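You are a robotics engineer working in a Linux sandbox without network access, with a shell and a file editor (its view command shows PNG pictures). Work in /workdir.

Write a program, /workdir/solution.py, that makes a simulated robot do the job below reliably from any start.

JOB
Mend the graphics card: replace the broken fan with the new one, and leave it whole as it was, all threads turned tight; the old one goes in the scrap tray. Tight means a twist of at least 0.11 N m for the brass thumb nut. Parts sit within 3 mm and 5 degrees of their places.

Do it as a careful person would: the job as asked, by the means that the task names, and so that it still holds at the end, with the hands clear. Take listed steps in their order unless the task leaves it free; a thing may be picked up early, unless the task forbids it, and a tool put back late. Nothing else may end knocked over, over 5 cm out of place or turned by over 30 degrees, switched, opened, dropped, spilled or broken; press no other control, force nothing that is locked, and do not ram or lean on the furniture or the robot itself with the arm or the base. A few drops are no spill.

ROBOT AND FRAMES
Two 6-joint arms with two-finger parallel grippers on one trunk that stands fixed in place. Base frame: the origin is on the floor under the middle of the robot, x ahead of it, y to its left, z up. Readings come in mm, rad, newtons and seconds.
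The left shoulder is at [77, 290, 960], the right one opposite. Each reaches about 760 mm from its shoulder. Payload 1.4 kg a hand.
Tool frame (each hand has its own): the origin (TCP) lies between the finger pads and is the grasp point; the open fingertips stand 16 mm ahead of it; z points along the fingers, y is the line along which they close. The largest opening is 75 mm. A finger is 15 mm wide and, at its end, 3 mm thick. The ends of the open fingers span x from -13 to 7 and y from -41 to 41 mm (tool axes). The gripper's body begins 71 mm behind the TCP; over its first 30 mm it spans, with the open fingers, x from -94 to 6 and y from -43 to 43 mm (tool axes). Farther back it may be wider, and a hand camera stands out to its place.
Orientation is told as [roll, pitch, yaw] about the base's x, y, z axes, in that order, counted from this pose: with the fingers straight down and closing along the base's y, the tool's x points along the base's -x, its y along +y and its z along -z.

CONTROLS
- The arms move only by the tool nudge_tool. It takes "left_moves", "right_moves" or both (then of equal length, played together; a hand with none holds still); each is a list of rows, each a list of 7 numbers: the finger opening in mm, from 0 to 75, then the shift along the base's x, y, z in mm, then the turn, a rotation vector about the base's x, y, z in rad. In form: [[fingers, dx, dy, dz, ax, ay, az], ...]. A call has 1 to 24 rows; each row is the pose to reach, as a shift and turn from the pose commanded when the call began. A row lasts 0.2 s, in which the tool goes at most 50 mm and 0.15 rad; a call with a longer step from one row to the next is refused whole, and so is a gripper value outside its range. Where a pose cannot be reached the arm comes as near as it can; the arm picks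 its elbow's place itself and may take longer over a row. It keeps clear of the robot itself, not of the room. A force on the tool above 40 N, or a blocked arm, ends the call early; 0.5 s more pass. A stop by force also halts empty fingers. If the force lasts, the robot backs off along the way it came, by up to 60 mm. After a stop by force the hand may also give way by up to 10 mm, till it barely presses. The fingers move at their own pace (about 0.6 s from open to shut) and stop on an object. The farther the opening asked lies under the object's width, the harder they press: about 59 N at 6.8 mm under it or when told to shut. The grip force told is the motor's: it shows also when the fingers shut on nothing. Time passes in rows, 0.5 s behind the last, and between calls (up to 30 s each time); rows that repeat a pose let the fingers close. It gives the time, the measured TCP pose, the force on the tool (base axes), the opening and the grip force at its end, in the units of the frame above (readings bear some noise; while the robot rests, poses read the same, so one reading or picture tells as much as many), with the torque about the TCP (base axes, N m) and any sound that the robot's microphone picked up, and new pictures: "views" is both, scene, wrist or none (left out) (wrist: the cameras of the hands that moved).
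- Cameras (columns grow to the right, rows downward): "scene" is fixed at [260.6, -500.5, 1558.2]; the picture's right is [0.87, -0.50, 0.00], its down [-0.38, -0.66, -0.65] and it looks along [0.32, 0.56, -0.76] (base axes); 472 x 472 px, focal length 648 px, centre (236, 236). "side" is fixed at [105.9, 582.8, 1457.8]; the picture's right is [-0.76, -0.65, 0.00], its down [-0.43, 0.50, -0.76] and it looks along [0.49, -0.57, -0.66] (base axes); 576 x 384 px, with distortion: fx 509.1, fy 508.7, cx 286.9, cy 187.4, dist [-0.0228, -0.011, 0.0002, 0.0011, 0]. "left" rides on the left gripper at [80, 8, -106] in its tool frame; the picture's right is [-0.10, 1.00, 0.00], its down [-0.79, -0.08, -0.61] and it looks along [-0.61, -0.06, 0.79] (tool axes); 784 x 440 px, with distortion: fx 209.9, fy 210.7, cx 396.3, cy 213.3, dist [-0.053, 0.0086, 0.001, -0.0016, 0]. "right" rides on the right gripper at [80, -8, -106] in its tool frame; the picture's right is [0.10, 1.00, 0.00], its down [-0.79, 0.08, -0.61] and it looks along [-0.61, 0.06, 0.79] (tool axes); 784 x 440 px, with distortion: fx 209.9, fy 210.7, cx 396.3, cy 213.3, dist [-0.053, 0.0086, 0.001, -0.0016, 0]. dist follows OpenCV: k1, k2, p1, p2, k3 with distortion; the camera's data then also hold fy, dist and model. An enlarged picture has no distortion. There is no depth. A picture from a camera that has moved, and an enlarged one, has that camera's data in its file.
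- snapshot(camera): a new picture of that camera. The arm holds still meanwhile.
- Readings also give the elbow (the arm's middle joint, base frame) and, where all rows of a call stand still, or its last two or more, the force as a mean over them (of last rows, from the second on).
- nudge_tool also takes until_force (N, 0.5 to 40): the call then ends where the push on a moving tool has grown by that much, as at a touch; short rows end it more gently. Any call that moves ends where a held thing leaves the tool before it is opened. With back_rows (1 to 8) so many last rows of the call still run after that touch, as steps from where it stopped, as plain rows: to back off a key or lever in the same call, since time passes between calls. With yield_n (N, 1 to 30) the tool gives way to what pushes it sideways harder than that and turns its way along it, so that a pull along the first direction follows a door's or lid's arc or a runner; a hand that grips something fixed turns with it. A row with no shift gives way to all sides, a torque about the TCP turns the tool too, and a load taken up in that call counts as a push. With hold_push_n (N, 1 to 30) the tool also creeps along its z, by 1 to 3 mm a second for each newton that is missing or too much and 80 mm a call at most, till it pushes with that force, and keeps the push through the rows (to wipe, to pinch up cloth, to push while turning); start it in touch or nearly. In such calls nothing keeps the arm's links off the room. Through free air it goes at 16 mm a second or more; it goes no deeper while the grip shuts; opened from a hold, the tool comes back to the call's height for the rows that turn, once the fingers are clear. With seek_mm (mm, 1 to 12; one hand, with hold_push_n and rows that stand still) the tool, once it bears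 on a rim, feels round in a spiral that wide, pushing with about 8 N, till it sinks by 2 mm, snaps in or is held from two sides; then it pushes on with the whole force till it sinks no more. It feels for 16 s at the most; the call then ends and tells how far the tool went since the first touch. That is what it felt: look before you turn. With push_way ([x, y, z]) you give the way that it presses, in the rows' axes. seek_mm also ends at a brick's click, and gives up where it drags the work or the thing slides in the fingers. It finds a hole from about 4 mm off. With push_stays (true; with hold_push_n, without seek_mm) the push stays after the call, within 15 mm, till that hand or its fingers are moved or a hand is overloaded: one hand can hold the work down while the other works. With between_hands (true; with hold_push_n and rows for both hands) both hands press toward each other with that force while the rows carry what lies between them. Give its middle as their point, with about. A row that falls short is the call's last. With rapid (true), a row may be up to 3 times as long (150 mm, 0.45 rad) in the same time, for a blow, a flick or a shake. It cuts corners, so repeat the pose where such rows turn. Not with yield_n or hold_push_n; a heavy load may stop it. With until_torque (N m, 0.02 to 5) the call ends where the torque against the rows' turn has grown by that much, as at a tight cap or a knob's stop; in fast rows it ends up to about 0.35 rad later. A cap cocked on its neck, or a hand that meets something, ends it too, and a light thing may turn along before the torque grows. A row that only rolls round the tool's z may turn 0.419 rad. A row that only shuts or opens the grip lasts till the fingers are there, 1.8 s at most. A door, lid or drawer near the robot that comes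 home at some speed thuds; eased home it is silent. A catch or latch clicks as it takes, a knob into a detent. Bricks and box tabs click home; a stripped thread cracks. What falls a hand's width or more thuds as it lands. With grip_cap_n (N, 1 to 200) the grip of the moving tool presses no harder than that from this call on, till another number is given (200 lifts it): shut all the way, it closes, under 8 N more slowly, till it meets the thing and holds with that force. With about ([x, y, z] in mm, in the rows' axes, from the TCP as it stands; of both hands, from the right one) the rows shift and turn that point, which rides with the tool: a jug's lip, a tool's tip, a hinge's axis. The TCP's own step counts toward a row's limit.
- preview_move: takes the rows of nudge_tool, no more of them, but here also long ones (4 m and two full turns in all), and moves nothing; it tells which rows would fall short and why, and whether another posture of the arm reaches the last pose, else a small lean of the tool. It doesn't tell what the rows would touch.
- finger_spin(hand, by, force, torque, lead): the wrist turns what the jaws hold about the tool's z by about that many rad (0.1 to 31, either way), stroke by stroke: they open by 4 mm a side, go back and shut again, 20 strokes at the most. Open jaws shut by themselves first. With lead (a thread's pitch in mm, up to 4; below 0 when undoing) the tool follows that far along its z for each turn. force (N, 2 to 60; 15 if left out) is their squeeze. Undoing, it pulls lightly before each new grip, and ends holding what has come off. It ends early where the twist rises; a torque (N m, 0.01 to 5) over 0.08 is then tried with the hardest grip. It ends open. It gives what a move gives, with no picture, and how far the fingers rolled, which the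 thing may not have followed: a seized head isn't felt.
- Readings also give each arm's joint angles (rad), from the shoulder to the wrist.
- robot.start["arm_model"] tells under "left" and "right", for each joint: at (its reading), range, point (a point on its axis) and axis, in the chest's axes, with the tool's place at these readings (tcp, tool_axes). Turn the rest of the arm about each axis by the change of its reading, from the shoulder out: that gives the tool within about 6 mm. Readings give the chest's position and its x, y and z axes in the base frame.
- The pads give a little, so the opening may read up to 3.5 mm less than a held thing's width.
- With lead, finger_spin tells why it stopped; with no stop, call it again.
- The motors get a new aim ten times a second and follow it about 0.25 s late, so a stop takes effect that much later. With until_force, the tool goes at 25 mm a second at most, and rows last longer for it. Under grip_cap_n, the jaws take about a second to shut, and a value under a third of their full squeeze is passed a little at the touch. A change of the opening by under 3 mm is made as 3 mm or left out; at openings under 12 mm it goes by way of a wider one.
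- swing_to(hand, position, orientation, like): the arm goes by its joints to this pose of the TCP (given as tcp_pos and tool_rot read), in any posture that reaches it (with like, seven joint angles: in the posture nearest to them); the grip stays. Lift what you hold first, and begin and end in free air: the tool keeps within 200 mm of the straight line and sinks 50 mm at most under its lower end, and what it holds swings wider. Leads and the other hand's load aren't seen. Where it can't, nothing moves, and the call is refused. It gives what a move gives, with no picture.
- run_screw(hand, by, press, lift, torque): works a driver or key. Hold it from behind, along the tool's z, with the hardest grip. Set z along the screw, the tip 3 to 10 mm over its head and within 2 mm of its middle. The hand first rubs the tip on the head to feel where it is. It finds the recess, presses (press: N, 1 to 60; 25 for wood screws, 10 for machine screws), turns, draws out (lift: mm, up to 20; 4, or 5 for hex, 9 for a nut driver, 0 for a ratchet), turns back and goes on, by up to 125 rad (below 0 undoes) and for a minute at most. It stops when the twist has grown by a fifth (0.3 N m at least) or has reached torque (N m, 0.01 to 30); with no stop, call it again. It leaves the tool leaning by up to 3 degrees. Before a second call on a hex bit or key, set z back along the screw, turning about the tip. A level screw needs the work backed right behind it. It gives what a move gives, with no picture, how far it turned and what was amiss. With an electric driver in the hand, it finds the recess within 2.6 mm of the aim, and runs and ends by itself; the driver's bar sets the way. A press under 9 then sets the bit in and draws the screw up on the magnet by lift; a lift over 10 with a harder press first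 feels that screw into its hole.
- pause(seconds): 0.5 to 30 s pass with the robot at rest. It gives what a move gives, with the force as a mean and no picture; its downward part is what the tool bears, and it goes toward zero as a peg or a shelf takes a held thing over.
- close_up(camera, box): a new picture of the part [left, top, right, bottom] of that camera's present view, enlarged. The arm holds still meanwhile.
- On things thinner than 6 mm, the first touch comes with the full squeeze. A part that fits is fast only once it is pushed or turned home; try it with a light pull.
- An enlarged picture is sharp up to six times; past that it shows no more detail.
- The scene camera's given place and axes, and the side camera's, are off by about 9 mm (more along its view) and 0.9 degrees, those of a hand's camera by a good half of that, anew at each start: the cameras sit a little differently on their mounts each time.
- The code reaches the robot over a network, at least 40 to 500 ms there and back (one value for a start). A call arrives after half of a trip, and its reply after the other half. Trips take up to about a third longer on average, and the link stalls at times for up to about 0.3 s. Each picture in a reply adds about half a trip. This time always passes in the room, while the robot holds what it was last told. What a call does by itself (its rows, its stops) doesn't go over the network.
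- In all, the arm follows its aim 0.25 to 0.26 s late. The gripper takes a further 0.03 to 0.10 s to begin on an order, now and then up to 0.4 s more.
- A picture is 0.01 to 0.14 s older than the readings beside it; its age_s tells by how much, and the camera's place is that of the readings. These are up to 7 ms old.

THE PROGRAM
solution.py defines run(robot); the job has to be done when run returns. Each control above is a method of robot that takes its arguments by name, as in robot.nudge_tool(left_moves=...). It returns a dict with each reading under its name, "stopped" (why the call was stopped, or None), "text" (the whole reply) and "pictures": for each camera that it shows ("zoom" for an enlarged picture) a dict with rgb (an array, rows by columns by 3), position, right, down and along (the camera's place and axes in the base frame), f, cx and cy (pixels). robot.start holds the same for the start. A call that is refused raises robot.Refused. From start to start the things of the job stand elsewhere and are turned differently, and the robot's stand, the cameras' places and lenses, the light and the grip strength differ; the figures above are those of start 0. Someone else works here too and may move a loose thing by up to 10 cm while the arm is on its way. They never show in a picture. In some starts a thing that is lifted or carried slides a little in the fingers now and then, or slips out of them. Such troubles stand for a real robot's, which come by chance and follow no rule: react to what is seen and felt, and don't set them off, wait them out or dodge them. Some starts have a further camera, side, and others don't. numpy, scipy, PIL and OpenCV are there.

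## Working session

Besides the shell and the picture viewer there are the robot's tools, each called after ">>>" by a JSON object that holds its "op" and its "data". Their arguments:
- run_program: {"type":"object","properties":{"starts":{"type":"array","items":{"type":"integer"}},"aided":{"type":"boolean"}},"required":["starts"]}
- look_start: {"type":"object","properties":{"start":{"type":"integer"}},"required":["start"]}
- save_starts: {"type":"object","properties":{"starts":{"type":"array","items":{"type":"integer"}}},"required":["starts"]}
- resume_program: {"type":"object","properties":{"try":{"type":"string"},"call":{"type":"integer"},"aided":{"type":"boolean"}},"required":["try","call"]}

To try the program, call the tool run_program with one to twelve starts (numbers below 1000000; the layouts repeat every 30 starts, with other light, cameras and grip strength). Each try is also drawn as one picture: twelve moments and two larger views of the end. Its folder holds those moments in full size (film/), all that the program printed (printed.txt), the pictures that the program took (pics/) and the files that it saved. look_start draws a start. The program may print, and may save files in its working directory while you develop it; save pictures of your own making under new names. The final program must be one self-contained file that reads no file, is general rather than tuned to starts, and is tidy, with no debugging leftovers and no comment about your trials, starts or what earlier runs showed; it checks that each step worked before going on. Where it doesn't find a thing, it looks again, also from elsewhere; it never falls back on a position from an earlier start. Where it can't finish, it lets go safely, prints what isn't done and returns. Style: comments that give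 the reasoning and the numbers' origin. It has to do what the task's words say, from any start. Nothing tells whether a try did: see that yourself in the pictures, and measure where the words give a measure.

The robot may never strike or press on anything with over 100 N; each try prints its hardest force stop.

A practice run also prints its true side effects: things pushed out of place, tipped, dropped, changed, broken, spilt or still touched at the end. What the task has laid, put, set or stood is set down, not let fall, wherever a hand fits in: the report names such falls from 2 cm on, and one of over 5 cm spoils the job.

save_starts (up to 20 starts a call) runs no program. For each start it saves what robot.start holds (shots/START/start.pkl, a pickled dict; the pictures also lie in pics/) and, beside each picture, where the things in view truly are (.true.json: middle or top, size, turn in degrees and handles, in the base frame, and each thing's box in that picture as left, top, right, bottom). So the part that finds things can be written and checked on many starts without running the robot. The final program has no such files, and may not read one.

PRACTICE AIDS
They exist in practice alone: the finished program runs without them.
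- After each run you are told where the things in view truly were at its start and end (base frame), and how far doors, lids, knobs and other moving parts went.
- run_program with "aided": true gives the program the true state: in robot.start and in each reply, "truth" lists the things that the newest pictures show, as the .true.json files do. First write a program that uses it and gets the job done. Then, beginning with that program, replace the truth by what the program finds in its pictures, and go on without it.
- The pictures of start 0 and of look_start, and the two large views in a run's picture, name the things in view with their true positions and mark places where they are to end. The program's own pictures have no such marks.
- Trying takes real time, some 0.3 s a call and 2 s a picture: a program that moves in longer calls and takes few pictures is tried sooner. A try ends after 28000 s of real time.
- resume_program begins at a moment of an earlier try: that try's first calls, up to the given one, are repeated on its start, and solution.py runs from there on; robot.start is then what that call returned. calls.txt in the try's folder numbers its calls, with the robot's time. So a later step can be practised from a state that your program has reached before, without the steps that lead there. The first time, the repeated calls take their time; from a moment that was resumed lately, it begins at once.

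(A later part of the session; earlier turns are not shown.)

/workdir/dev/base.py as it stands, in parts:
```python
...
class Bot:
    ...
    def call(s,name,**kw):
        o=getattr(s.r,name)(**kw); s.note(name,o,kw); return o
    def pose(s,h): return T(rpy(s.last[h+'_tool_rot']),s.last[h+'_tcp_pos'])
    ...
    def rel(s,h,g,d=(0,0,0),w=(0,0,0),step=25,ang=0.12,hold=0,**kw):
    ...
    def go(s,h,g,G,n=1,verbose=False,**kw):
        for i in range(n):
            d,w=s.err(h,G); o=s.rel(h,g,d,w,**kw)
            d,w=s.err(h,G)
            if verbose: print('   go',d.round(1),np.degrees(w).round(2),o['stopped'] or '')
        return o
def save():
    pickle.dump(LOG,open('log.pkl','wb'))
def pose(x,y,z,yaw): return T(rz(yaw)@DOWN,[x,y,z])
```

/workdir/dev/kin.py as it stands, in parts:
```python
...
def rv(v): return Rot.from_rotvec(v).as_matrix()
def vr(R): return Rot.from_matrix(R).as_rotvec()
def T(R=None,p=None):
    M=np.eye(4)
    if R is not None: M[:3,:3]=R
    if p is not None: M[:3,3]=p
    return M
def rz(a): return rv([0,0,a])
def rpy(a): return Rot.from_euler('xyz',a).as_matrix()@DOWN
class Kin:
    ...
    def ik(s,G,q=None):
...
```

>>> {"op": "run_program", "data": {"starts": [14], "aided": true}}

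```text
start 14: the program ran to its end; ended at 21 s after 27 calls; force stops 0; side effects: none; picture: runs/005_start14/film.png
truly, at the start (base frame, mm): graphics card middle [384.0, 259.0, 760.0], turned -75.0 degrees; blue fan middle [381.0, 278.0, 764.0], turned -75.0 degrees; new fan middle [506.0, 125.0, 745.0], turned 113.0 degrees; fan shroud middle [389.0, 251.0, 763.0], turned -75.0 degrees; brass thumb nut middle [371.0, 316.0, 780.0], turned -75.0 degrees; brass thumb nut middle [406.0, 187.0, 780.0], turned -75.0 degrees; broken fan middle [396.0, 224.0, 764.0], turned -75.0 degrees; scrap tray top [375.0, -44.0, 744.0], turned 5.0 degrees; scrap tray middle [375.0, -44.0, 753.0], turned 5.0 degrees
truly, at the end (base frame, mm): graphics card middle [384.0, 259.0, 760.0], turned -75.0 degrees; blue fan middle [381.0, 278.0, 764.0], turned -75.0 degrees; new fan middle [506.0, 125.0, 745.0], turned 113.0 degrees; fan shroud middle [389.0, 251.0, 763.0], turned -75.0 degrees; brass thumb nut middle [371.0, 316.0, 780.0], turned -75.0 degrees; brass thumb nut middle [406.0, 187.0, 780.0], turned -75.0 degrees; broken fan middle [396.0, 224.0, 764.0], turned -75.0 degrees; scrap tray top [375.0, -44.0, 744.0], turned 5.0 degrees; scrap tray middle [375.0, -44.0, 753.0], turned 5.0 degrees; leaflet middle [781.0, 115.0, 873.0], turned -83.0 degrees
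<class 'list'> [{'name': 'graphics card', 'centre': [384.0, 259.0, 760.0], 'size': [186.0, 86.0, 40.0], 'yaw': -75.0, 'tilt': 0, 'foot_top_z': [740.0, 780.0]}, {'name': 'blue fan', 'centre': [381.0, 278.0, 764.0], 'size': [50.0, 50.0, 10.0], 'yaw': -75.0, 'tilt': 0, 'foot_top_z': [759.0, 769.0]}, {'name': 'new fan
   go [ 7.1 -3.  -1.2] [-0.33 -0.51 -1.89] 
   go [-0.1 -1.  -0.4] [-0.28 -0.07  0.4 ] 
   go [-1.6 -0.2 -0.1] [-0.04  0.17  0.92] 
   go [-1.7 -0.1 -0.1] [-0.04  0.17  0.8 ] 
 t 5.0 [390.7, 251.1, 900.1] [0.003, 0.0, -1.323] F [-3.6, 2.0, -0.3] T [0.09, -0.01, -0.01] g 75.0 0.1 
 t 6.8 [390.8, 251.0, 900.1] [0.003, 0.0, -1.323] F [-4.2, 1.1, 0.0] T [0.1, 0.05, -0.06] g 40.0 0.1 
 t 8.4 [390.9, 250.9, 900.2] [0.003, 0.0, -1.323] F [-3.6, 0.9, 0.2] T [0.11, 0.01, -0.03] g 19.9 0.0 
 t 10.0 [391.0, 250.8, 900.2] [0.005, 0.0, -1.323] F [-3.4, 1.4, 0.4] T [0.05, 0.04, -0.05] g 0.0 38.8 
   go [-3.3  1.2 -4.9] [0.21 0.11 0.29] 
   go [-3.8  1.5  0.4] [0.35 0.92 0.23] 
   go [-3.7  1.   0.5] [ 0.37  1.05 -0.29] 
   go [-0.4  0.7  0.6] [ 0.05  0.25 -0.17] 
 t 13.7 [389.4, 250.3, 839.4] [0.004, -0.002, -1.306] F [0.2, -0.2, 2.2] T [0.02, -0.06, -0.03] g 75.0 0.1 
   go [13.8  0.3  9.3] [-0.6  -4.22 -1.43] 
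   go [-3.5 -0.5 -1.7] [-0.09  0.81  0.69] 
   go [-2.6 -0.6 -0.7] [-0.06  0.69  0.97] 
   go [-1.8 -0.5 -0.6] [-0.09  0.57  0.4 ] 
 t 17.2 [373.3, 316.7, 820.6] [0.01, -0.001, -1.316] F [-0.6, -0.4, -0.3] T [0.03, -0.04, -0.05] g 75.0 0.0 
   go [-2.3  0.1 -3.5] [0.85 1.47 0.16] 
   go [ 2.8 -1.4 -0.3] [-0.11 -0.68 -0.57] 
   go [ 3.  -1.  -0.8] [-0.24 -0.66 -0.52] 
   go [ 1.7 -0.5 -0.8] [-0.12 -0.45 -0.52] 
 t 21.4 [404.8, 186.3, 820.8] [-0.007, 0.004, -1.3] F [-3.8, 2.9, 0.3] T [0.02, 0.03, 0.06] g 75.0 0.2
```

```bash
cd /workdir; ls runs/005_start14 runs/005_start14/pics; cat > mont.py <<'E'
import sys
from PIL import Image, ImageDraw
def mont(fs,out='/workdir/m.png',cols=2,scale=1.0,crop=None):
    ims=[Image.open(f).convert('RGB') for f in fs]
    if crop: ims=[i.crop(crop) for i in ims]
    ims=[i.resize((int(i.width*scale),int(i.height*scale)),Image.LANCZOS) for i in ims]
    w=max(i.width for i in ims);h=max(i.height for i in ims)
    W=Image.new('RGB',(w*cols,h*((len(ims)+cols-1)//cols)))
    for k,i in enumerate(ims):
        ImageDraw.Draw(i).text((3,3),str(fs[k]).split('/')[-1],fill=(255,255,0))
        W.paste(i,((k%cols)*w,(k//cols)*h))
    W.save(out)
if __name__=='__main__':
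    mont(sys.argv[3:],cols=int(sys.argv[1]),scale=float(sys.argv[2]))
E
f=($(ls runs/005_start14/pics/*zoom.png)); python3 mont.py 2 1 ${f[0]} ${f[2]} ${f[3]} ${f[4]} ${f[5]} ${f[6]}; cat ${f[0]/png/json}
```

```text
runs/005_start14:
calls.txt
film
film.png
log.pkl
pics
printed.txt
solution.py

runs/005_start14/pics:
000_left.json
000_left.png
000_right.json
000_right.png
000_scene.json
000_scene.png
000_side.json
000_side.png
006_zoom.json
006_zoom.png
007_left.json
007_left.png
009_zoom.json
009_zoom.png
011_zoom.json
011_zoom.png
013_zoom.json
013_zoom.png
019_zoom.json
019_zoom.png
025_zoom.json
025_zoom.png
031_zoom.json
031_zoom.png
{"position": [377.5, 331.0, 1007.3], "right": [0.9889, 0.1485, 0.0044], "down": [0.1148, -0.7824, 0.6122], "along": [0.0944, -0.6048, -0.7908], "f": 528.0, "cx": 390.9, "cy": 257.3, "age_s": 0.024}
```

View /workdir/m.png

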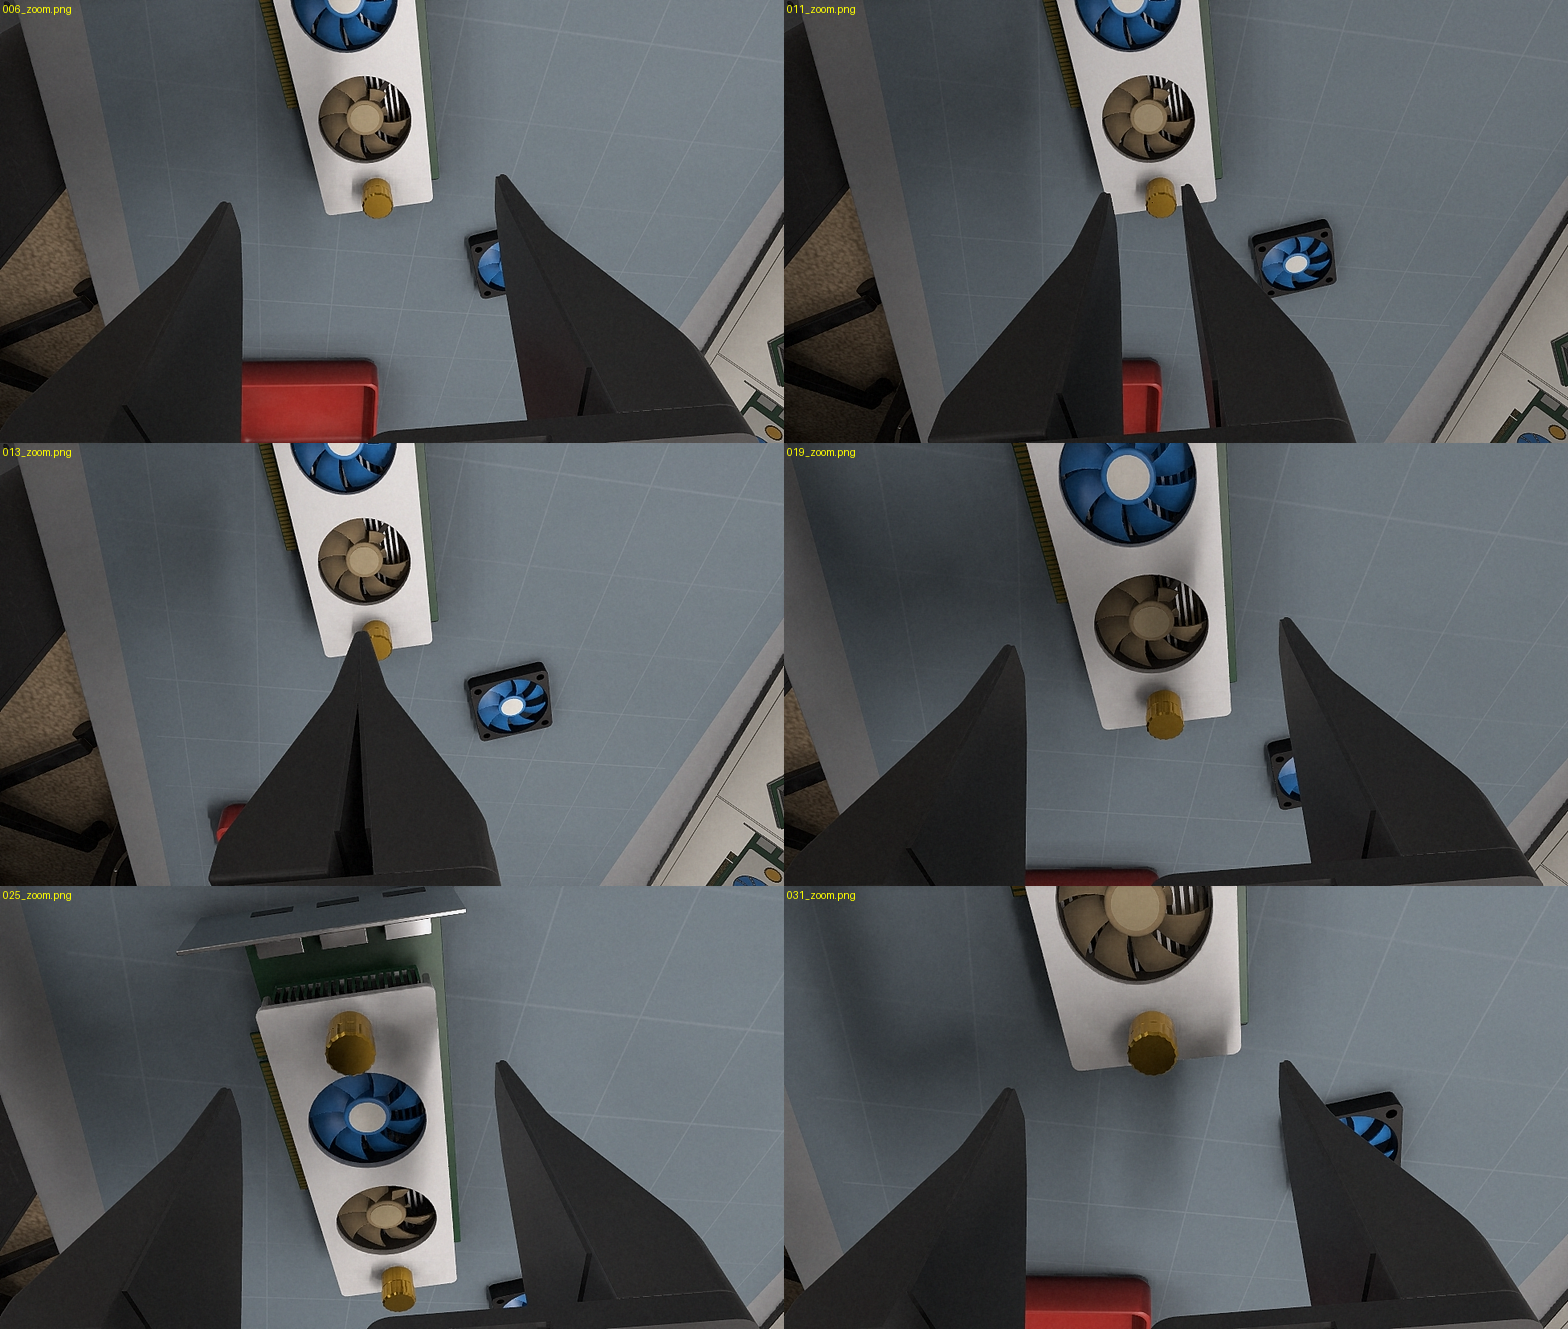

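```bash
cd /workdir; cat > dev/vis.py <<'E'
import cv2
def inv(M): return T(M[:3,:3].T,-M[:3,:3].T@M[:3,3])
def tf(M,P): return np.asarray(P,float)@M[:3,:3].T+M[:3,3]
def twist(x): return T(rv(x[3:]),x[:3])
def untwist(M): return np.r_[M[:3,3],vr(M[:3,:3])]
class View:
    def __init__(s,p):
        s.rgb=p['rgb']; s.img=cv2.GaussianBlur(p['rgb'].astype(np.float32),(0,0),0.7)
        s.f=p['f']; s.fy=p.get('fy',p['f']); s.c=np.array([p['cx'],p['cy']])-0.5
        s.dist=p.get('dist')
        s.pose=T(Rot.from_matrix(np.c_[p['right'],p['down'],p['along']]).as_matrix(),p['position'])
        s.h,s.w=s.rgb.shape[:2]
    def px(s,P):
        q=P[...,:2]/np.maximum(P[...,2:],1e-3)
        if s.dist is not None:
            k1,k2,p1,p2,k3=s.dist; x,y=q[...,0],q[...,1]; r=np.minimum(x*x+y*y,6); g=1+r*(k1+r*(k2+r*k3))
            q=np.stack([x*g+2*p1*x*y+p2*(r+2*x*x),y*g+p1*(r+2*y*y)+2*p2*x*y],-1)
        return q*[s.f,s.fy]+s.c
    def at(s,uv,img=None):
        img=s.img if img is None else img
        sh=uv.shape[:-1]; m=uv.reshape(sh[0],-1,2).astype(np.float32)
        return cv2.remap(img,m[...,0],m[...,1],cv2.INTER_LINEAR,borderMode=cv2.BORDER_REPLICATE).reshape(sh+img.shape[2:])
class Edges:
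    """P points, D tangents, O direction from bright to dark side, W colour weights"""
    def __init__(s,P,D,O,W):
        s.P=np.array(P,float); n=len(s.P)
        s.D,s.O,s.W=[np.broadcast_to(np.array(a,float),(n,3)).copy() for a in(D,O,W)]
    def __add__(s,o): return Edges(*[np.r_[a,b] for a,b in zip(s.parts(),o.parts())])
    def parts(s): return s.P,s.D,s.O,s.W
    def __getitem__(s,k): return Edges(*[a[k] for a in s.parts()])
    def moved(s,M): return Edges(tf(M,s.P),s.D@M[:3,:3].T,s.O@M[:3,:3].T,s.W)
def line(a,b,O,W,step=2.0):
    a=np.array(a,float);b=np.array(b,float);L=np.linalg.norm(b-a);n=max(1,int(round(L/step)))
    return Edges(a+np.outer((np.arange(n)+.5)/n,b-a),(b-a)/L,O,W)
def ring(c,r,sign,W,n=48):
    a=(np.arange(n)+.5)*2*np.pi/n; O=np.c_[np.cos(a),np.sin(a),0*a]
    return Edges(c+r*O,np.c_[-O[:,1],O[:,0],0*a],sign*O,W)
def rect(a,b,z,cut,sign,W,step=2.0):
    E=None
    for s_ in(1,-1):
        e=line([-a+cut,s_*b,z],[a-cut,s_*b,z],[0,s_*sign,0],W,step)+line([s_*a,-b+cut,z],[s_*a,b-cut,z],[s_*sign,0,0],W,step)
        E=e if E is None else E+e
    return E
def search(v,E,M,reach,mask=None,least=3.0):
    """for edges E at camera pose M: image normal, found point, ok, strength"""
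    C=E.moved(M); uv=v.px(C.P); t=v.px(C.P+0.1*C.D)-uv; t/=np.linalg.norm(t,axis=1)[:,None]+1e-12
    n=np.c_[-t[:,1],t[:,0]]; n*=np.sign(np.sum(n*(v.px(C.P+0.1*C.O)-uv),1))[:,None]
    s=np.arange(-reach-1,reach+1.01,0.5)
    pts=uv[:,None]+s[None,:,None]*n[:,None]
    prof=sum(v.at(pts+k*t[:,None]) for k in(-1.5,0,1.5))/3
    prof=np.einsum('nsc,nc->ns',prof,E.W)
    g=prof[:,:-2]-prof[:,2:]; s=s[1:-1]
    peak=(g[:,1:-1]>=g[:,:-2])&(g[:,1:-1]>g[:,2:])
    sc=np.where(peak,np.sqrt(np.maximum(g[:,1:-1],0))*np.exp(-0.5*(s[1:-1]/reach)**2),0)
    k=sc.argmax(1)+1; i=np.arange(len(k)); a,b,c=g[i,k-1],g[i,k],g[i,k+1]
    off=s[k]+0.5*np.clip(0.5*(a-c)/np.minimum(a-2*b+c,-1e-6),-1,1)
    seen=(C.P[:,2]>20)&(uv>3).all(1)&(uv<[v.w-4,v.h-4]).all(1)
    found=uv+off[:,None]*n
    ok=seen&(sc.max(1)>0)&(b>least)
    if mask is not None:
        seen&=v.at(uv[:,None],mask)[:,0]<0.5; ok&=seen&(v.at(found[:,None],mask)[:,0]<0.5)
    return n,found,ok,seen,b
def fit(v,E,M,sig=(20,20,20,.1,.1,.1),reaches=(16,10,6,3,2),mask=None,prior=None):
    prior=M if prior is None else prior; L=np.diag(1/np.array(sig,float)**2)
    for reach in reaches:
        e=E(M) if callable(E) else E
        n,found,ok,seen,st=search(v,e,M,reach,mask)
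        for it in range(4):
            res=lambda A:np.sum((v.px(tf(A,e.P))-found)*n,1)
            r=res(M); eps=np.array([.01,.01,.01,1e-4,1e-4,1e-4])
            J=np.stack([(res(M@twist(np.eye(6)[k]*eps[k]))-r)/eps[k] for k in range(6)],1)
            c=max(1.0,reach*(1.0,.7,.5,.4)[it])
            w=ok*np.maximum(0,1-(r/c)**2)**2/(0.5*c)**2
            H=J.T@(J*w[:,None])+L
            M=M@twist(-np.linalg.solve(H,J.T@(w*r)+L@untwist(inv(prior)@M)))
    r=res(M); good=ok&(abs(r)<1)
    return M,dict(good=good,seen=seen,r=r,found=found,n=n,E=e,ok=ok,frac=good.sum()/max(1,seen.sum()),count=good.sum(),rms=np.sqrt(np.mean(r[good]**2)) if good.any() else 9,sd=np.sqrt(np.diag(np.linalg.inv(H))))
RED=(1,0,0); GREY=(1/3,1/3,1/3)
def shroud_edges(a=79,b=29.5,r=22.5,uf=28):
    return rect(a,b,0,5,1,RED)+ring([uf,0,0],r,-1,RED)+ring([-uf,0,0],r,-1,RED)
def draw(v,M,info,name=None,img=None):
    im=v.rgb.copy() if img is None else img
    for p,g,s_ in zip(v.px(tf(M,info['E'].P)),info['good'],info['seen']):
        if abs(p).max()<5000: cv2.circle(im,tuple(int(x*16) for x in p),16,(0,255,0) if g else (255,0,0) if s_ else (255,255,0),-1,cv2.LINE_AA,4)
    if name: cv2.imwrite(name,im[...,::-1])
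    return im
E
cat > dev/off.py <<'E'
import sys,pickle,glob
sys.path+=['/workdir']
for _f in('kin','vis','base'): exec(open(f'/workdir/dev/{_f}.py').read())
np.set_printoptions(precision=2,suppress=True,linewidth=170)
from mont import mont
def load(run):
    log=pickle.load(open(glob.glob(f'/workdir/runs/{run:03d}_*/log.pkl')[0],'rb')); out=[];last=None
    for name,kw,o in log:
        if 'left_tcp_pos' in o: last=o
        if name=='close_up': out.append((View(o['pictures']['zoom']),last,kw['camera']))
    return log,out
E
cat > t1.py <<'E'
exec(open('/workdir/dev/off.py').read())
log,V=load(5)
W=T(rz(np.radians(-75)),[389,251,772])
fs=[]
for i,(v,o,h) in enumerate(V):
    M,I=fit(v,shroud_edges(),inv(v.pose)@W,reaches=(40,30,20,12,8,5,3,2))
    print(i,untwist(inv(W)@v.pose@M)*[1,1,1,57.3,57.3,57.3],I['count'],round(I['frac'],2),round(I['rms'],2),I['sd']*[1,1,1,57.3,57.3,57.3])
    draw(v,M,I,f'/tmp/{i}.png');fs.append(f'/tmp/{i}.png')
mont([fs[0],fs[4],fs[5],fs[6]],scale=0.8)
E
python3 t1.py
```

```text
0 [ -5.12 -13.98  -7.15  -2.57   1.49   0.84] 188 0.97 0.11 [0.09 0.03 0.22 0.33 0.13 0.04]
1 [ -5.1  -13.93  -7.17  -2.56   1.51   0.91] 187 0.96 0.12 [0.09 0.03 0.22 0.33 0.13 0.04]
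2 [ -5.09 -13.96  -7.18  -2.63   1.48   0.87] 181 0.93 0.13 [0.09 0.03 0.22 0.35 0.13 0.04]
3 [ -5.06 -13.96  -7.22  -2.61   1.49   0.85] 184 0.95 0.12 [0.09 0.03 0.23 0.35 0.14 0.04]
4 [ -4.01 -12.02  -7.25  -2.73   1.57   0.9 ] 209 0.96 0.12 [0.06 0.02 0.11 0.21 0.07 0.03]
5 [ -4.9  -10.36  -8.73  -2.06   0.98   1.28] 238 0.82 0.32 [0.07 0.02 0.09 0.2  0.05 0.02]
6 [ -3.49 -10.48  -4.5   -2.47   1.71   0.74] 90 0.87 0.14 [0.07 0.07 0.21 0.4  0.21 0.07]
```

View /workdir/m.png

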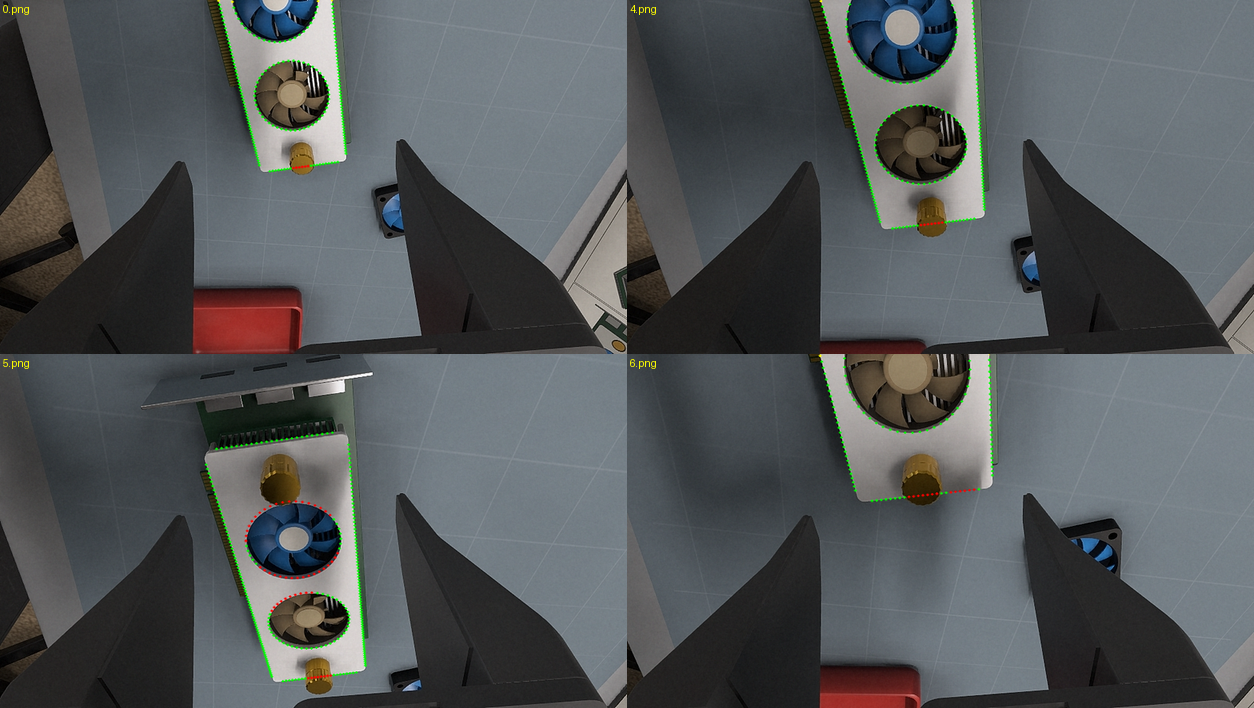

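```bash
cd /workdir; cat >> dev/base.py <<'E'
def cam_in_tool(b,h):
    v=View(b.r.start['pictures'][h]); return inv(T(rpy(b.r.start[h+'_tool_rot']),b.r.start[h+'_tcp_pos']))@v.pose, v
def zoom(b,h,Pbase,extra=None):
    X,v=cam_in_tool(b,h)
    P=tf(inv(b.pose(h)@X),Pbase)
    if extra is not None: P=np.r_[P,tf(inv(X),extra)]
    uv=v.px(P); lo=np.maximum(uv.min(0),0);hi=np.minimum(uv.max(0),[v.w,v.h])
    return View(b.call('close_up',camera=h,box=[int(x) for x in(*lo,*hi)])['pictures']['zoom'])
def tget(b,name): return [t for t in b.rawtruth if t['name']==name and 'centre' in t]
def box_pts(a,b_,z=0): return np.array([[x,y,z] for x in(-a,a) for y in(-b_,b_)],float)
E
cat > dev/e2.py <<'E'
def run(robot):
    b=Bot(robot); rng=np.random.default_rng(0)
    sh=tget(b,'fan shroud')[0]; psi=np.radians(sh['yaw']); W=T(rz(psi),[*sh['centre'][:2],772])
    try:
        for h,y in(('left',380),('right',-330)):
            P=b.pose(h); b.go(h,75,pose(P[0,3],P[1,3],960,0)); 
        for h,y in(('left',420),('right',-330)):
            b.go(h,75,pose(300,y,880,0))
            for g in(75,45,15):
                b.rel(h,g,hold=3); b.call('close_up',camera=h,box=[306,170,486,270])
            b.rel(h,75,hold=3)
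        h='left'; K=b.K[h]
        q1=-np.arctan2(W[1,3]-300,W[0,3]-60)
        for q7,dz,tilt in[(-1.7,110,0),(-1.1,60,0),(-.5,140,0),(0,50,0),(0,170,.3),(.5,60,0),(1.1,130,0),(1.7,60,0),(1.1,70,.25),(0,90,-.2),(-1.1,100,.2),(-.5,60,0)]:
            yaw=q7-q1; G=pose(W[0,3],W[1,3],772+dz,yaw); G=G@T(rv([0,-tilt,0]),[10+rng.uniform(0,30),rng.uniform(-20,20),0])
            q,e=K.ik(G)
            if e>1: continue
            b.go(h,75,G,n=1); zoom(b,h,tf(W,box_pts(100,55)))
    finally: save()
E
cat dev/kin.py dev/vis.py dev/base.py dev/e2.py > solution.py
```

```text
(no output)
```

>>> {"op": "run_program", "data": {"starts": [14,22,44,1,8,12,26,48], "aided": true}}

```text
start 14: the program ran to its end; ended at 45 s after 42 calls; force stops 0; side effects: none; picture: runs/006_start14/film.png
truly, at the start (base frame, mm): graphics card middle [384.0, 259.0, 760.0], turned -75.0 degrees; blue fan middle [381.0, 278.0, 764.0], turned -75.0 degrees; new fan middle [506.0, 125.0, 745.0], turned 113.0 degrees; fan shroud middle [389.0, 251.0, 763.0], turned -75.0 degrees; brass thumb nut middle [371.0, 316.0, 780.0], turned -75.0 degrees; brass thumb nut middle [406.0, 187.0, 780.0], turned -75.0 degrees; broken fan middle [396.0, 224.0, 764.0], turned -75.0 degrees; scrap tray top [375.0, -44.0, 744.0], turned 5.0 degrees; scrap tray middle [375.0, -44.0, 753.0], turned 5.0 degrees
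truly, at the end (base frame, mm): graphics card middle [384.0, 259.0, 760.0], turned -75.0 degrees; blue fan middle [381.0, 278.0, 764.0], turned -75.0 degrees; new fan middle [506.0, 125.0, 745.0], turned 113.0 degrees; fan shroud middle [389.0, 251.0, 763.0], turned -75.0 degrees; brass thumb nut middle [371.0, 316.0, 780.0], turned -75.0 degrees; brass thumb nut middle [406.0, 187.0, 780.0], turned -75.0 degrees; broken fan middle [396.0, 224.0, 764.0], turned -75.0 degrees; scrap tray top [375.0, -44.0, 744.0], turned 5.0 degrees; scrap tray middle [375.0, -44.0, 753.0], turned 5.0 degrees; leaflet middle [781.0, 115.0, 873.0], turned -83.0 degrees

start 22: the program ran to its end; ended at 48 s after 42 calls; force stops 0; side effects: none; picture: runs/006_start22/film.png
truly, at the start (base frame, mm): graphics card middle [375.0, 164.0, 760.0], turned -59.0 degrees; blue fan middle [367.0, 182.0, 764.0], turned -59.0 degrees; new fan middle [414.0, 9.0, 745.0], turned 32.0 degrees; fan shroud middle [382.0, 158.0, 763.0], turned -59.0 degrees; brass thumb nut middle [348.0, 215.0, 780.0], turned -59.0 degrees; brass thumb nut middle [416.0, 100.0, 780.0], turned -59.0 degrees; broken fan middle [396.0, 134.0, 764.0], turned -59.0 degrees; scrap tray top [539.0, 108.0, 744.0], turned -2.0 degrees; scrap tray middle [539.0, 108.0, 753.0], turned -2.0 degrees
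truly, at the end (base frame, mm): graphics card middle [375.0, 164.0, 760.0], turned -59.0 degrees; blue fan middle [367.0, 182.0, 764.0], turned -59.0 degrees; new fan middle [414.0, 9.0, 745.0], turned 32.0 degrees; fan shroud middle [382.0, 158.0, 763.0], turned -59.0 degrees; brass thumb nut middle [348.0, 215.0, 780.0], turned -59.0 degrees; brass thumb nut middle [416.0, 100.0, 780.0], turned -59.0 degrees; broken fan middle [396.0, 134.0, 764.0], turned -59.0 degrees; scrap tray top [539.0, 108.0, 744.0], turned -2.0 degrees; scrap tray middle [539.0, 108.0, 753.0], turned -2.0 degrees; leaflet middle [730.0, 140.0, 873.0], turned -91.0 degrees

start 44: the program ran to its end; ended at 46 s after 42 calls; force stops 0; side effects: none; picture: runs/006_start44/film.png
truly, at the start (base frame, mm): graphics card middle [384.0, 259.0, 760.0], turned -75.0 degrees; blue fan middle [381.0, 278.0, 764.0], turned -75.0 degrees; new fan middle [506.0, 125.0, 745.0], turned 113.0 degrees; fan shroud middle [389.0, 251.0, 763.0], turned -75.0 degrees; brass thumb nut middle [371.0, 316.0, 780.0], turned -75.0 degrees; brass thumb nut middle [406.0, 187.0, 780.0], turned -75.0 degrees; broken fan middle [396.0, 224.0, 764.0], turned -75.0 degrees; scrap tray top [375.0, -44.0, 744.0], turned 5.0 degrees; scrap tray middle [375.0, -44.0, 753.0], turned 5.0 degrees
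truly, at the end (base frame, mm): graphics card middle [384.0, 259.0, 760.0], turned -75.0 degrees; blue fan middle [381.0, 278.0, 764.0], turned -75.0 degrees; new fan middle [506.0, 125.0, 745.0], turned 113.0 degrees; fan shroud middle [389.0, 251.0, 763.0], turned -75.0 degrees; brass thumb nut middle [371.0, 316.0, 780.0], turned -75.0 degrees; brass thumb nut middle [406.0, 187.0, 780.0], turned -75.0 degrees; broken fan middle [396.0, 224.0, 764.0], turned -75.0 degrees; scrap tray top [375.0, -44.0, 744.0], turned 5.0 degrees; scrap tray middle [375.0, -44.0, 753.0], turned 5.0 degrees; leaflet middle [781.0, 115.0, 873.0], turned -83.0 degrees

start 1: the program ran to its end; ended at 52 s after 42 calls; force stops 0; side effects: none; picture: runs/006_start1/film.png
truly, at the start (base frame, mm): graphics card middle [318.0, 313.0, 760.0], turned -112.0 degrees; blue fan middle [327.0, 330.0, 764.0], turned -112.0 degrees; new fan middle [471.0, 153.0, 745.0], turned 18.0 degrees; fan shroud middle [317.0, 304.0, 763.0], turned -112.0 degrees; brass thumb nut middle [342.0, 366.0, 780.0], turned -112.0 degrees; brass thumb nut middle [292.0, 242.0, 780.0], turned -112.0 degrees; broken fan middle [307.0, 278.0, 764.0], turned -112.0 degrees; scrap tray top [278.0, 51.0, 744.0], turned 89.0 degrees; scrap tray middle [278.0, 51.0, 753.0], turned 89.0 degrees; leaflet middle [706.0, 304.0, 873.0], turned -84.0 degrees
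truly, at the end (base frame, mm): graphics card middle [318.0, 313.0, 760.0], turned -112.0 degrees; blue fan middle [327.0, 330.0, 764.0], turned -112.0 degrees; new fan middle [471.0, 153.0, 745.0], turned 18.0 degrees; fan shroud middle [317.0, 304.0, 763.0], turned -112.0 degrees; brass thumb nut middle [342.0, 366.0, 780.0], turned -112.0 degrees; brass thumb nut middle [292.0, 242.0, 780.0], turned -112.0 degrees; broken fan middle [307.0, 278.0, 764.0], turned -112.0 degrees; scrap tray top [278.0, 51.0, 744.0], turned 89.0 degrees; scrap tray middle [278.0, 51.0, 753.0], turned 89.0 degrees; leaflet middle [706.0, 304.0, 873.0], turned -84.0 degrees

start 8: the program ran to its end; ended at 66 s after 42 calls; force stops 0; side effects: none; picture: runs/006_start8/film.png
truly, at the start (base frame, mm): graphics card middle [437.0, 266.0, 760.0], turned -148.0 degrees; blue fan middle [455.0, 274.0, 764.0], turned -148.0 degrees; new fan middle [385.0, 103.0, 745.0], turned 176.0 degrees; fan shroud middle [431.0, 259.0, 763.0], turned -148.0 degrees; brass thumb nut middle [488.0, 294.0, 780.0], turned -148.0 degrees; brass thumb nut middle [374.0, 223.0, 780.0], turned -148.0 degrees; broken fan middle [407.0, 244.0, 764.0], turned -148.0 degrees; scrap tray top [564.0, 50.0, 744.0], turned 168.0 degrees; scrap tray middle [564.0, 50.0, 753.0], turned 168.0 degrees
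truly, at the end (base frame, mm): graphics card middle [437.0, 266.0, 760.0], turned -148.0 degrees; blue fan middle [455.0, 274.0, 764.0], turned -148.0 degrees; new fan middle [385.0, 103.0, 745.0], turned 176.0 degrees; fan shroud middle [431.0, 259.0, 763.0], turned -148.0 degrees; brass thumb nut middle [488.0, 294.0, 780.0], turned -148.0 degrees; brass thumb nut middle [374.0, 223.0, 780.0], turned -148.0 degrees; broken fan middle [407.0, 244.0, 764.0], turned -148.0 degrees; scrap tray top [564.0, 50.0, 744.0], turned 168.0 degrees; scrap tray middle [564.0, 50.0, 753.0], turned 168.0 degrees; leaflet middle [822.0, 186.0, 873.0], turned -82.0 degrees

start 12: the program ran to its end; ended at 61 s after 42 calls; force stops 0; side effects: none; picture: runs/006_start12/film.png
truly, at the start (base frame, mm): graphics card middle [414.0, 196.0, 760.0], turned -134.0 degrees; blue fan middle [430.0, 208.0, 764.0], turned -134.0 degrees; new fan middle [492.0, 0.0, 745.0], turned -54.0 degrees; fan shroud middle [410.0, 188.0, 763.0], turned -134.0 degrees; brass thumb nut middle [457.0, 236.0, 780.0], turned -134.0 degrees; brass thumb nut middle [364.0, 139.0, 780.0], turned -134.0 degrees; broken fan middle [391.0, 168.0, 764.0], turned -134.0 degrees; scrap tray top [570.0, -150.0, 744.0], turned -90.0 degrees; scrap tray middle [570.0, -150.0, 753.0], turned -90.0 degrees; leaflet middle [725.0, 198.0, 873.0], turned -79.0 degrees
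truly, at the end (base frame, mm): graphics card middle [414.0, 196.0, 760.0], turned -134.0 degrees; blue fan middle [430.0, 208.0, 764.0], turned -134.0 degrees; new fan middle [492.0, 0.0, 745.0], turned -54.0 degrees; fan shroud middle [410.0, 188.0, 763.0], turned -134.0 degrees; brass thumb nut middle [457.0, 236.0, 780.0], turned -134.0 degrees; brass thumb nut middle [364.0, 139.0, 780.0], turned -134.0 degrees; broken fan middle [391.0, 168.0, 764.0], turned -134.0 degrees; scrap tray top [570.0, -150.0, 744.0], turned -90.0 degrees; leaflet middle [725.0, 198.0, 873.0], turned -79.0 degrees; scrap tray middle [570.0, -150.0, 753.0], turned -90.0 degrees

start 26: the program ran to its end; ended at 60 s after 42 calls; force stops 0; side effects: none; picture: runs/006_start26/film.png
truly, at the start (base frame, mm): graphics card middle [441.0, 192.0, 760.0], turned -119.0 degrees; blue fan middle [453.0, 207.0, 764.0], turned -119.0 degrees; new fan middle [369.0, -81.0, 745.0], turned 54.0 degrees; fan shroud middle [439.0, 183.0, 763.0], turned -119.0 degrees; brass thumb nut middle [472.0, 241.0, 780.0], turned -119.0 degrees; brass thumb nut middle [406.0, 125.0, 780.0], turned -119.0 degrees; broken fan middle [425.0, 159.0, 764.0], turned -119.0 degrees; scrap tray top [520.0, -50.0, 744.0], turned -90.0 degrees; scrap tray middle [520.0, -50.0, 753.0], turned -90.0 degrees; leaflet middle [685.0, 283.0, 873.0], turned -98.0 degrees
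truly, at the end (base frame, mm): graphics card middle [441.0, 192.0, 760.0], turned -119.0 degrees; blue fan middle [453.0, 207.0, 764.0], turned -119.0 degrees; new fan middle [369.0, -81.0, 745.0], turned 54.0 degrees; fan shroud middle [439.0, 183.0, 763.0], turned -119.0 degrees; brass thumb nut middle [472.0, 241.0, 780.0], turned -119.0 degrees; brass thumb nut middle [406.0, 125.0, 780.0], turned -119.0 degrees; broken fan middle [425.0, 159.0, 764.0], turned -119.0 degrees; scrap tray top [520.0, -50.0, 744.0], turned -90.0 degrees; leaflet middle [685.0, 283.0, 873.0], turned -98.0 degrees; scrap tray middle [520.0, -50.0, 753.0], turned -90.0 degrees

start 48: the program ran to its end; ended at 45 s after 42 calls; force stops 0; side effects: none; picture: runs/006_start48/film.png
truly, at the start (base frame, mm): graphics card middle [442.0, 190.0, 760.0], turned -137.0 degrees; blue fan middle [458.0, 201.0, 764.0], turned -137.0 degrees; new fan middle [281.0, -59.0, 745.0], turned -46.0 degrees; fan shroud middle [438.0, 182.0, 763.0], turned -137.0 degrees; brass thumb nut middle [487.0, 228.0, 780.0], turned -137.0 degrees; brass thumb nut middle [388.0, 137.0, 780.0], turned -137.0 degrees; broken fan middle [417.0, 163.0, 764.0], turned -137.0 degrees; scrap tray top [435.0, -33.0, 744.0], turned -7.0 degrees; scrap tray middle [435.0, -33.0, 753.0], turned -7.0 degrees; leaflet middle [720.0, 160.0, 873.0], turned -105.0 degrees
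truly, at the end (base frame, mm): graphics card middle [442.0, 190.0, 760.0], turned -137.0 degrees; blue fan middle [458.0, 201.0, 764.0], turned -137.0 degrees; new fan middle [281.0, -59.0, 745.0], turned -46.0 degrees; fan shroud middle [438.0, 182.0, 763.0], turned -137.0 degrees; brass thumb nut middle [487.0, 228.0, 780.0], turned -137.0 degrees; brass thumb nut middle [388.0, 137.0, 780.0], turned -137.0 degrees; broken fan middle [417.0, 163.0, 764.0], turned -137.0 degrees; scrap tray top [435.0, -33.0, 744.0], turned -7.0 degrees; scrap tray middle [435.0, -33.0, 753.0], turned -7.0 degrees; leaflet middle [720.0, 160.0, 873.0], turned -105.0 degrees
```

```bash
cd /workdir; sed -i "s#def load(run):#def load(run,start='*'):#; s#{run:03d}_\*/log.pkl#{run:03d}_start{start}/log.pkl#" dev/off.py; f=($(ls runs/006_start22/pics/*zoom.png)); python3 mont.py 2 0.9 ${f[0]} ${f[2]} ${f[3]} ${f[5]}
```

```text
(no output)
```

View /workdir/m.png

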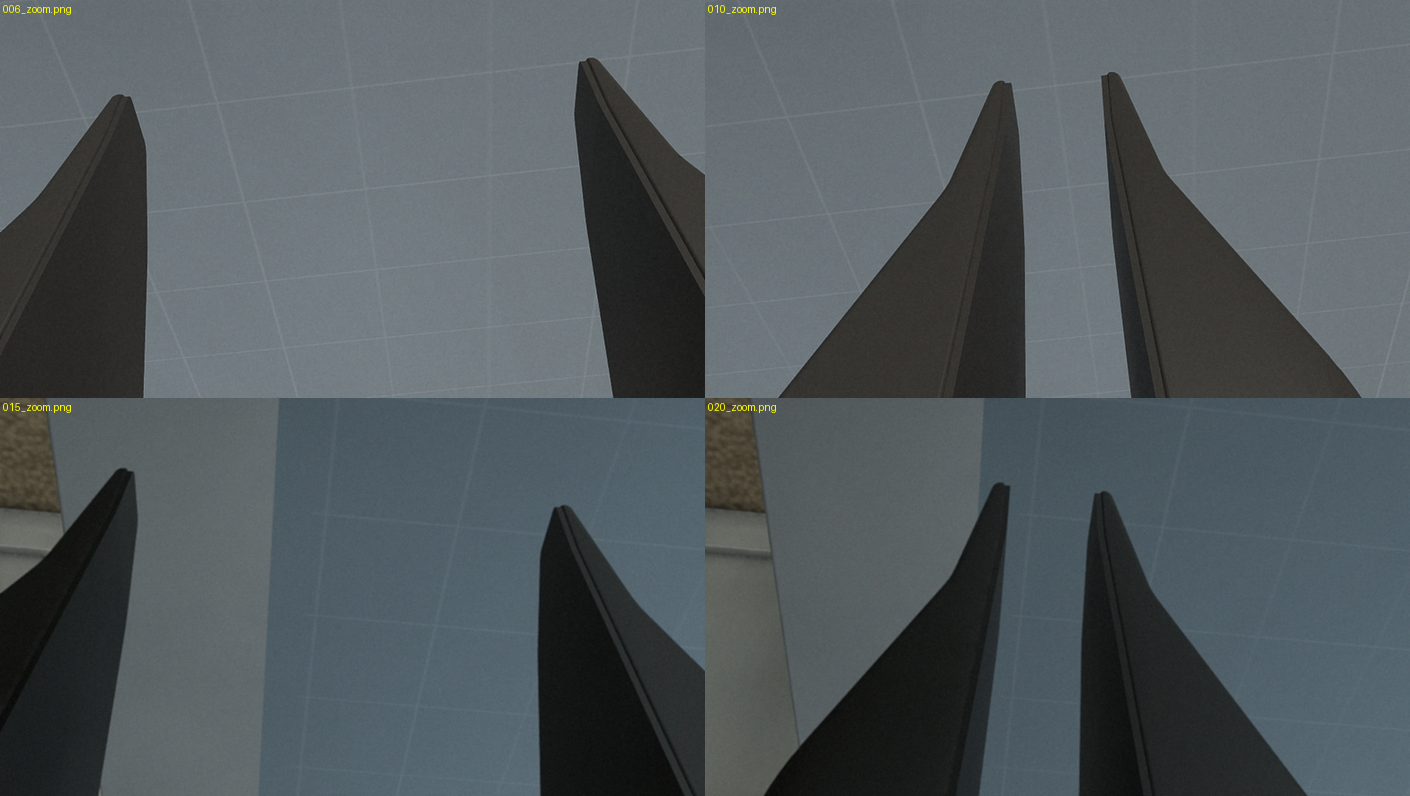

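```bash
cd /workdir; cat > t2.py <<'E'
exec(open('/workdir/dev/off.py').read())
from scipy.optimize import least_squares
D=[]
for s in [22,14,44,1,8,12,26,48]:
    log,V=load(6,s)
    for k in(0,3):
        h=V[k][2]; X=[inv(T(rpy(o[h+'_tool_rot']),o[h+'_tcp_pos']))@v.pose for v,o,_ in V[k:k+3]]
        D.append((s,h,X[0],[(v,o[h+'_finger_gap']) for v,o,_ in V[k:k+3]]))
for d in D[:6]: print(d[0],d[1],d[2][:3,3],np.degrees(vr(d[2][:3,:3])),[g for _,g in d[3]],d[3][0][0].f)
# triangulate
X=D[0][2]
def ray(v,p): return X[:3,:3]@np.r_[(np.array(p)/0.9-v.c)/v.f,1]
def tri(obs):
    def f(P):
        return np.concatenate([v.px(tf(inv(X),[P[0],sg*(P[1]+g/2),P[2]]))-np.array(p)/0.9 for (v,g),sg,p in obs])
    r=least_squares(f,[0,0,0]); return r.x
a,b=D[0][3][0],D[0][3][2]
pts={'O1':[(38,200),(678,153),(244,184),(461,174)],'O0':[(113,100),(600,63),(288,87),(416,78)],'top':[(121,95),(592,58),(296,81),(408,72)],'pad':[(131,97),(580,62),(306,83),(397,75)],'I0':[(146,148),(575,120),(314,135),(400,128)],'I1':[(147,255),(587,225),(320,245),(408,237)]}
for k,p in pts.items():
    def f(P):
        o=[(a,-1,p[0]),(a,1,p[1]),(b,-1,p[2]),(b,1,p[3])]
        return np.concatenate([v.px(tf(inv(X),[P[0],P[3]+sg*(P[1]+g/2),P[2]]))-np.array(p_)/0.9 for (v,g),sg,p_ in o])
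    r=least_squares(f,[0,0,0,0]);print(k,r.x,r.fun.round(1))
for p in[(75,398),(657,398)]: 
    r=ray(b[0],p);print(X[:3,3]+r/r[2]*80)
pickle.dump(D,open('/tmp/D.pkl','wb'))
E
python3 t2.py
```

```text
22 left [  80.09    7.11 -106.98] [-28.39 -31.25  91.83] [75.0, 45.0, 15.0] 902.4
22 right [  80.03   -7.94 -105.79] [-30.56 -27.66  81.14] [75.0, 45.0, 15.0] 902.4
14 left [  79.81    8.83 -107.26] [-28.36 -31.44  91.78] [75.0, 45.1, 15.1] 902.4
14 right [  79.64   -7.25 -105.82] [-30.6  -27.82  81.1 ] [75.0, 45.1, 15.1] 902.4
44 left [  80.35    6.79 -107.35] [-28.33 -31.32  91.77] [75.1, 45.1, 15.1] 902.4
44 right [  80.26   -8.21 -105.77] [-30.48 -27.73  81.2 ] [75.1, 45.1, 15.1] 902.4
O1 [  9.87   7.86 -16.61   0.06] [ 0.8  2.8  0.5 -0.5 -0.3  2.8 -0.9 -4.9]
O0 [9.85 3.19 9.33 0.18] [-0.1  2.8 -0.5 -2.   0.4  0.7  0.2 -1.4]
top [10.58  1.86  9.89  0.28] [-0.2  1.6 -0.5 -2.   0.4  0.5  0.3 -0.1]
pad [10.02  0.14  9.95  0.14] [-0.1  1.4 -0.4 -2.2  0.3  0.3  0.3  0.6]
I0 [-0.58  0.04  9.51  0.04] [ 0.2  2.3 -0.5 -5.3  0.2  1.6  0.2  1.6]
I1 [-13.04   0.02  -4.68  -0.08] [ 0.3  1.7  0.1 -0.8 -0.3 -1.3 -0.2  0.4]
[-21.66 -46.93 -26.98]
[-30.77  44.66 -26.98]
```

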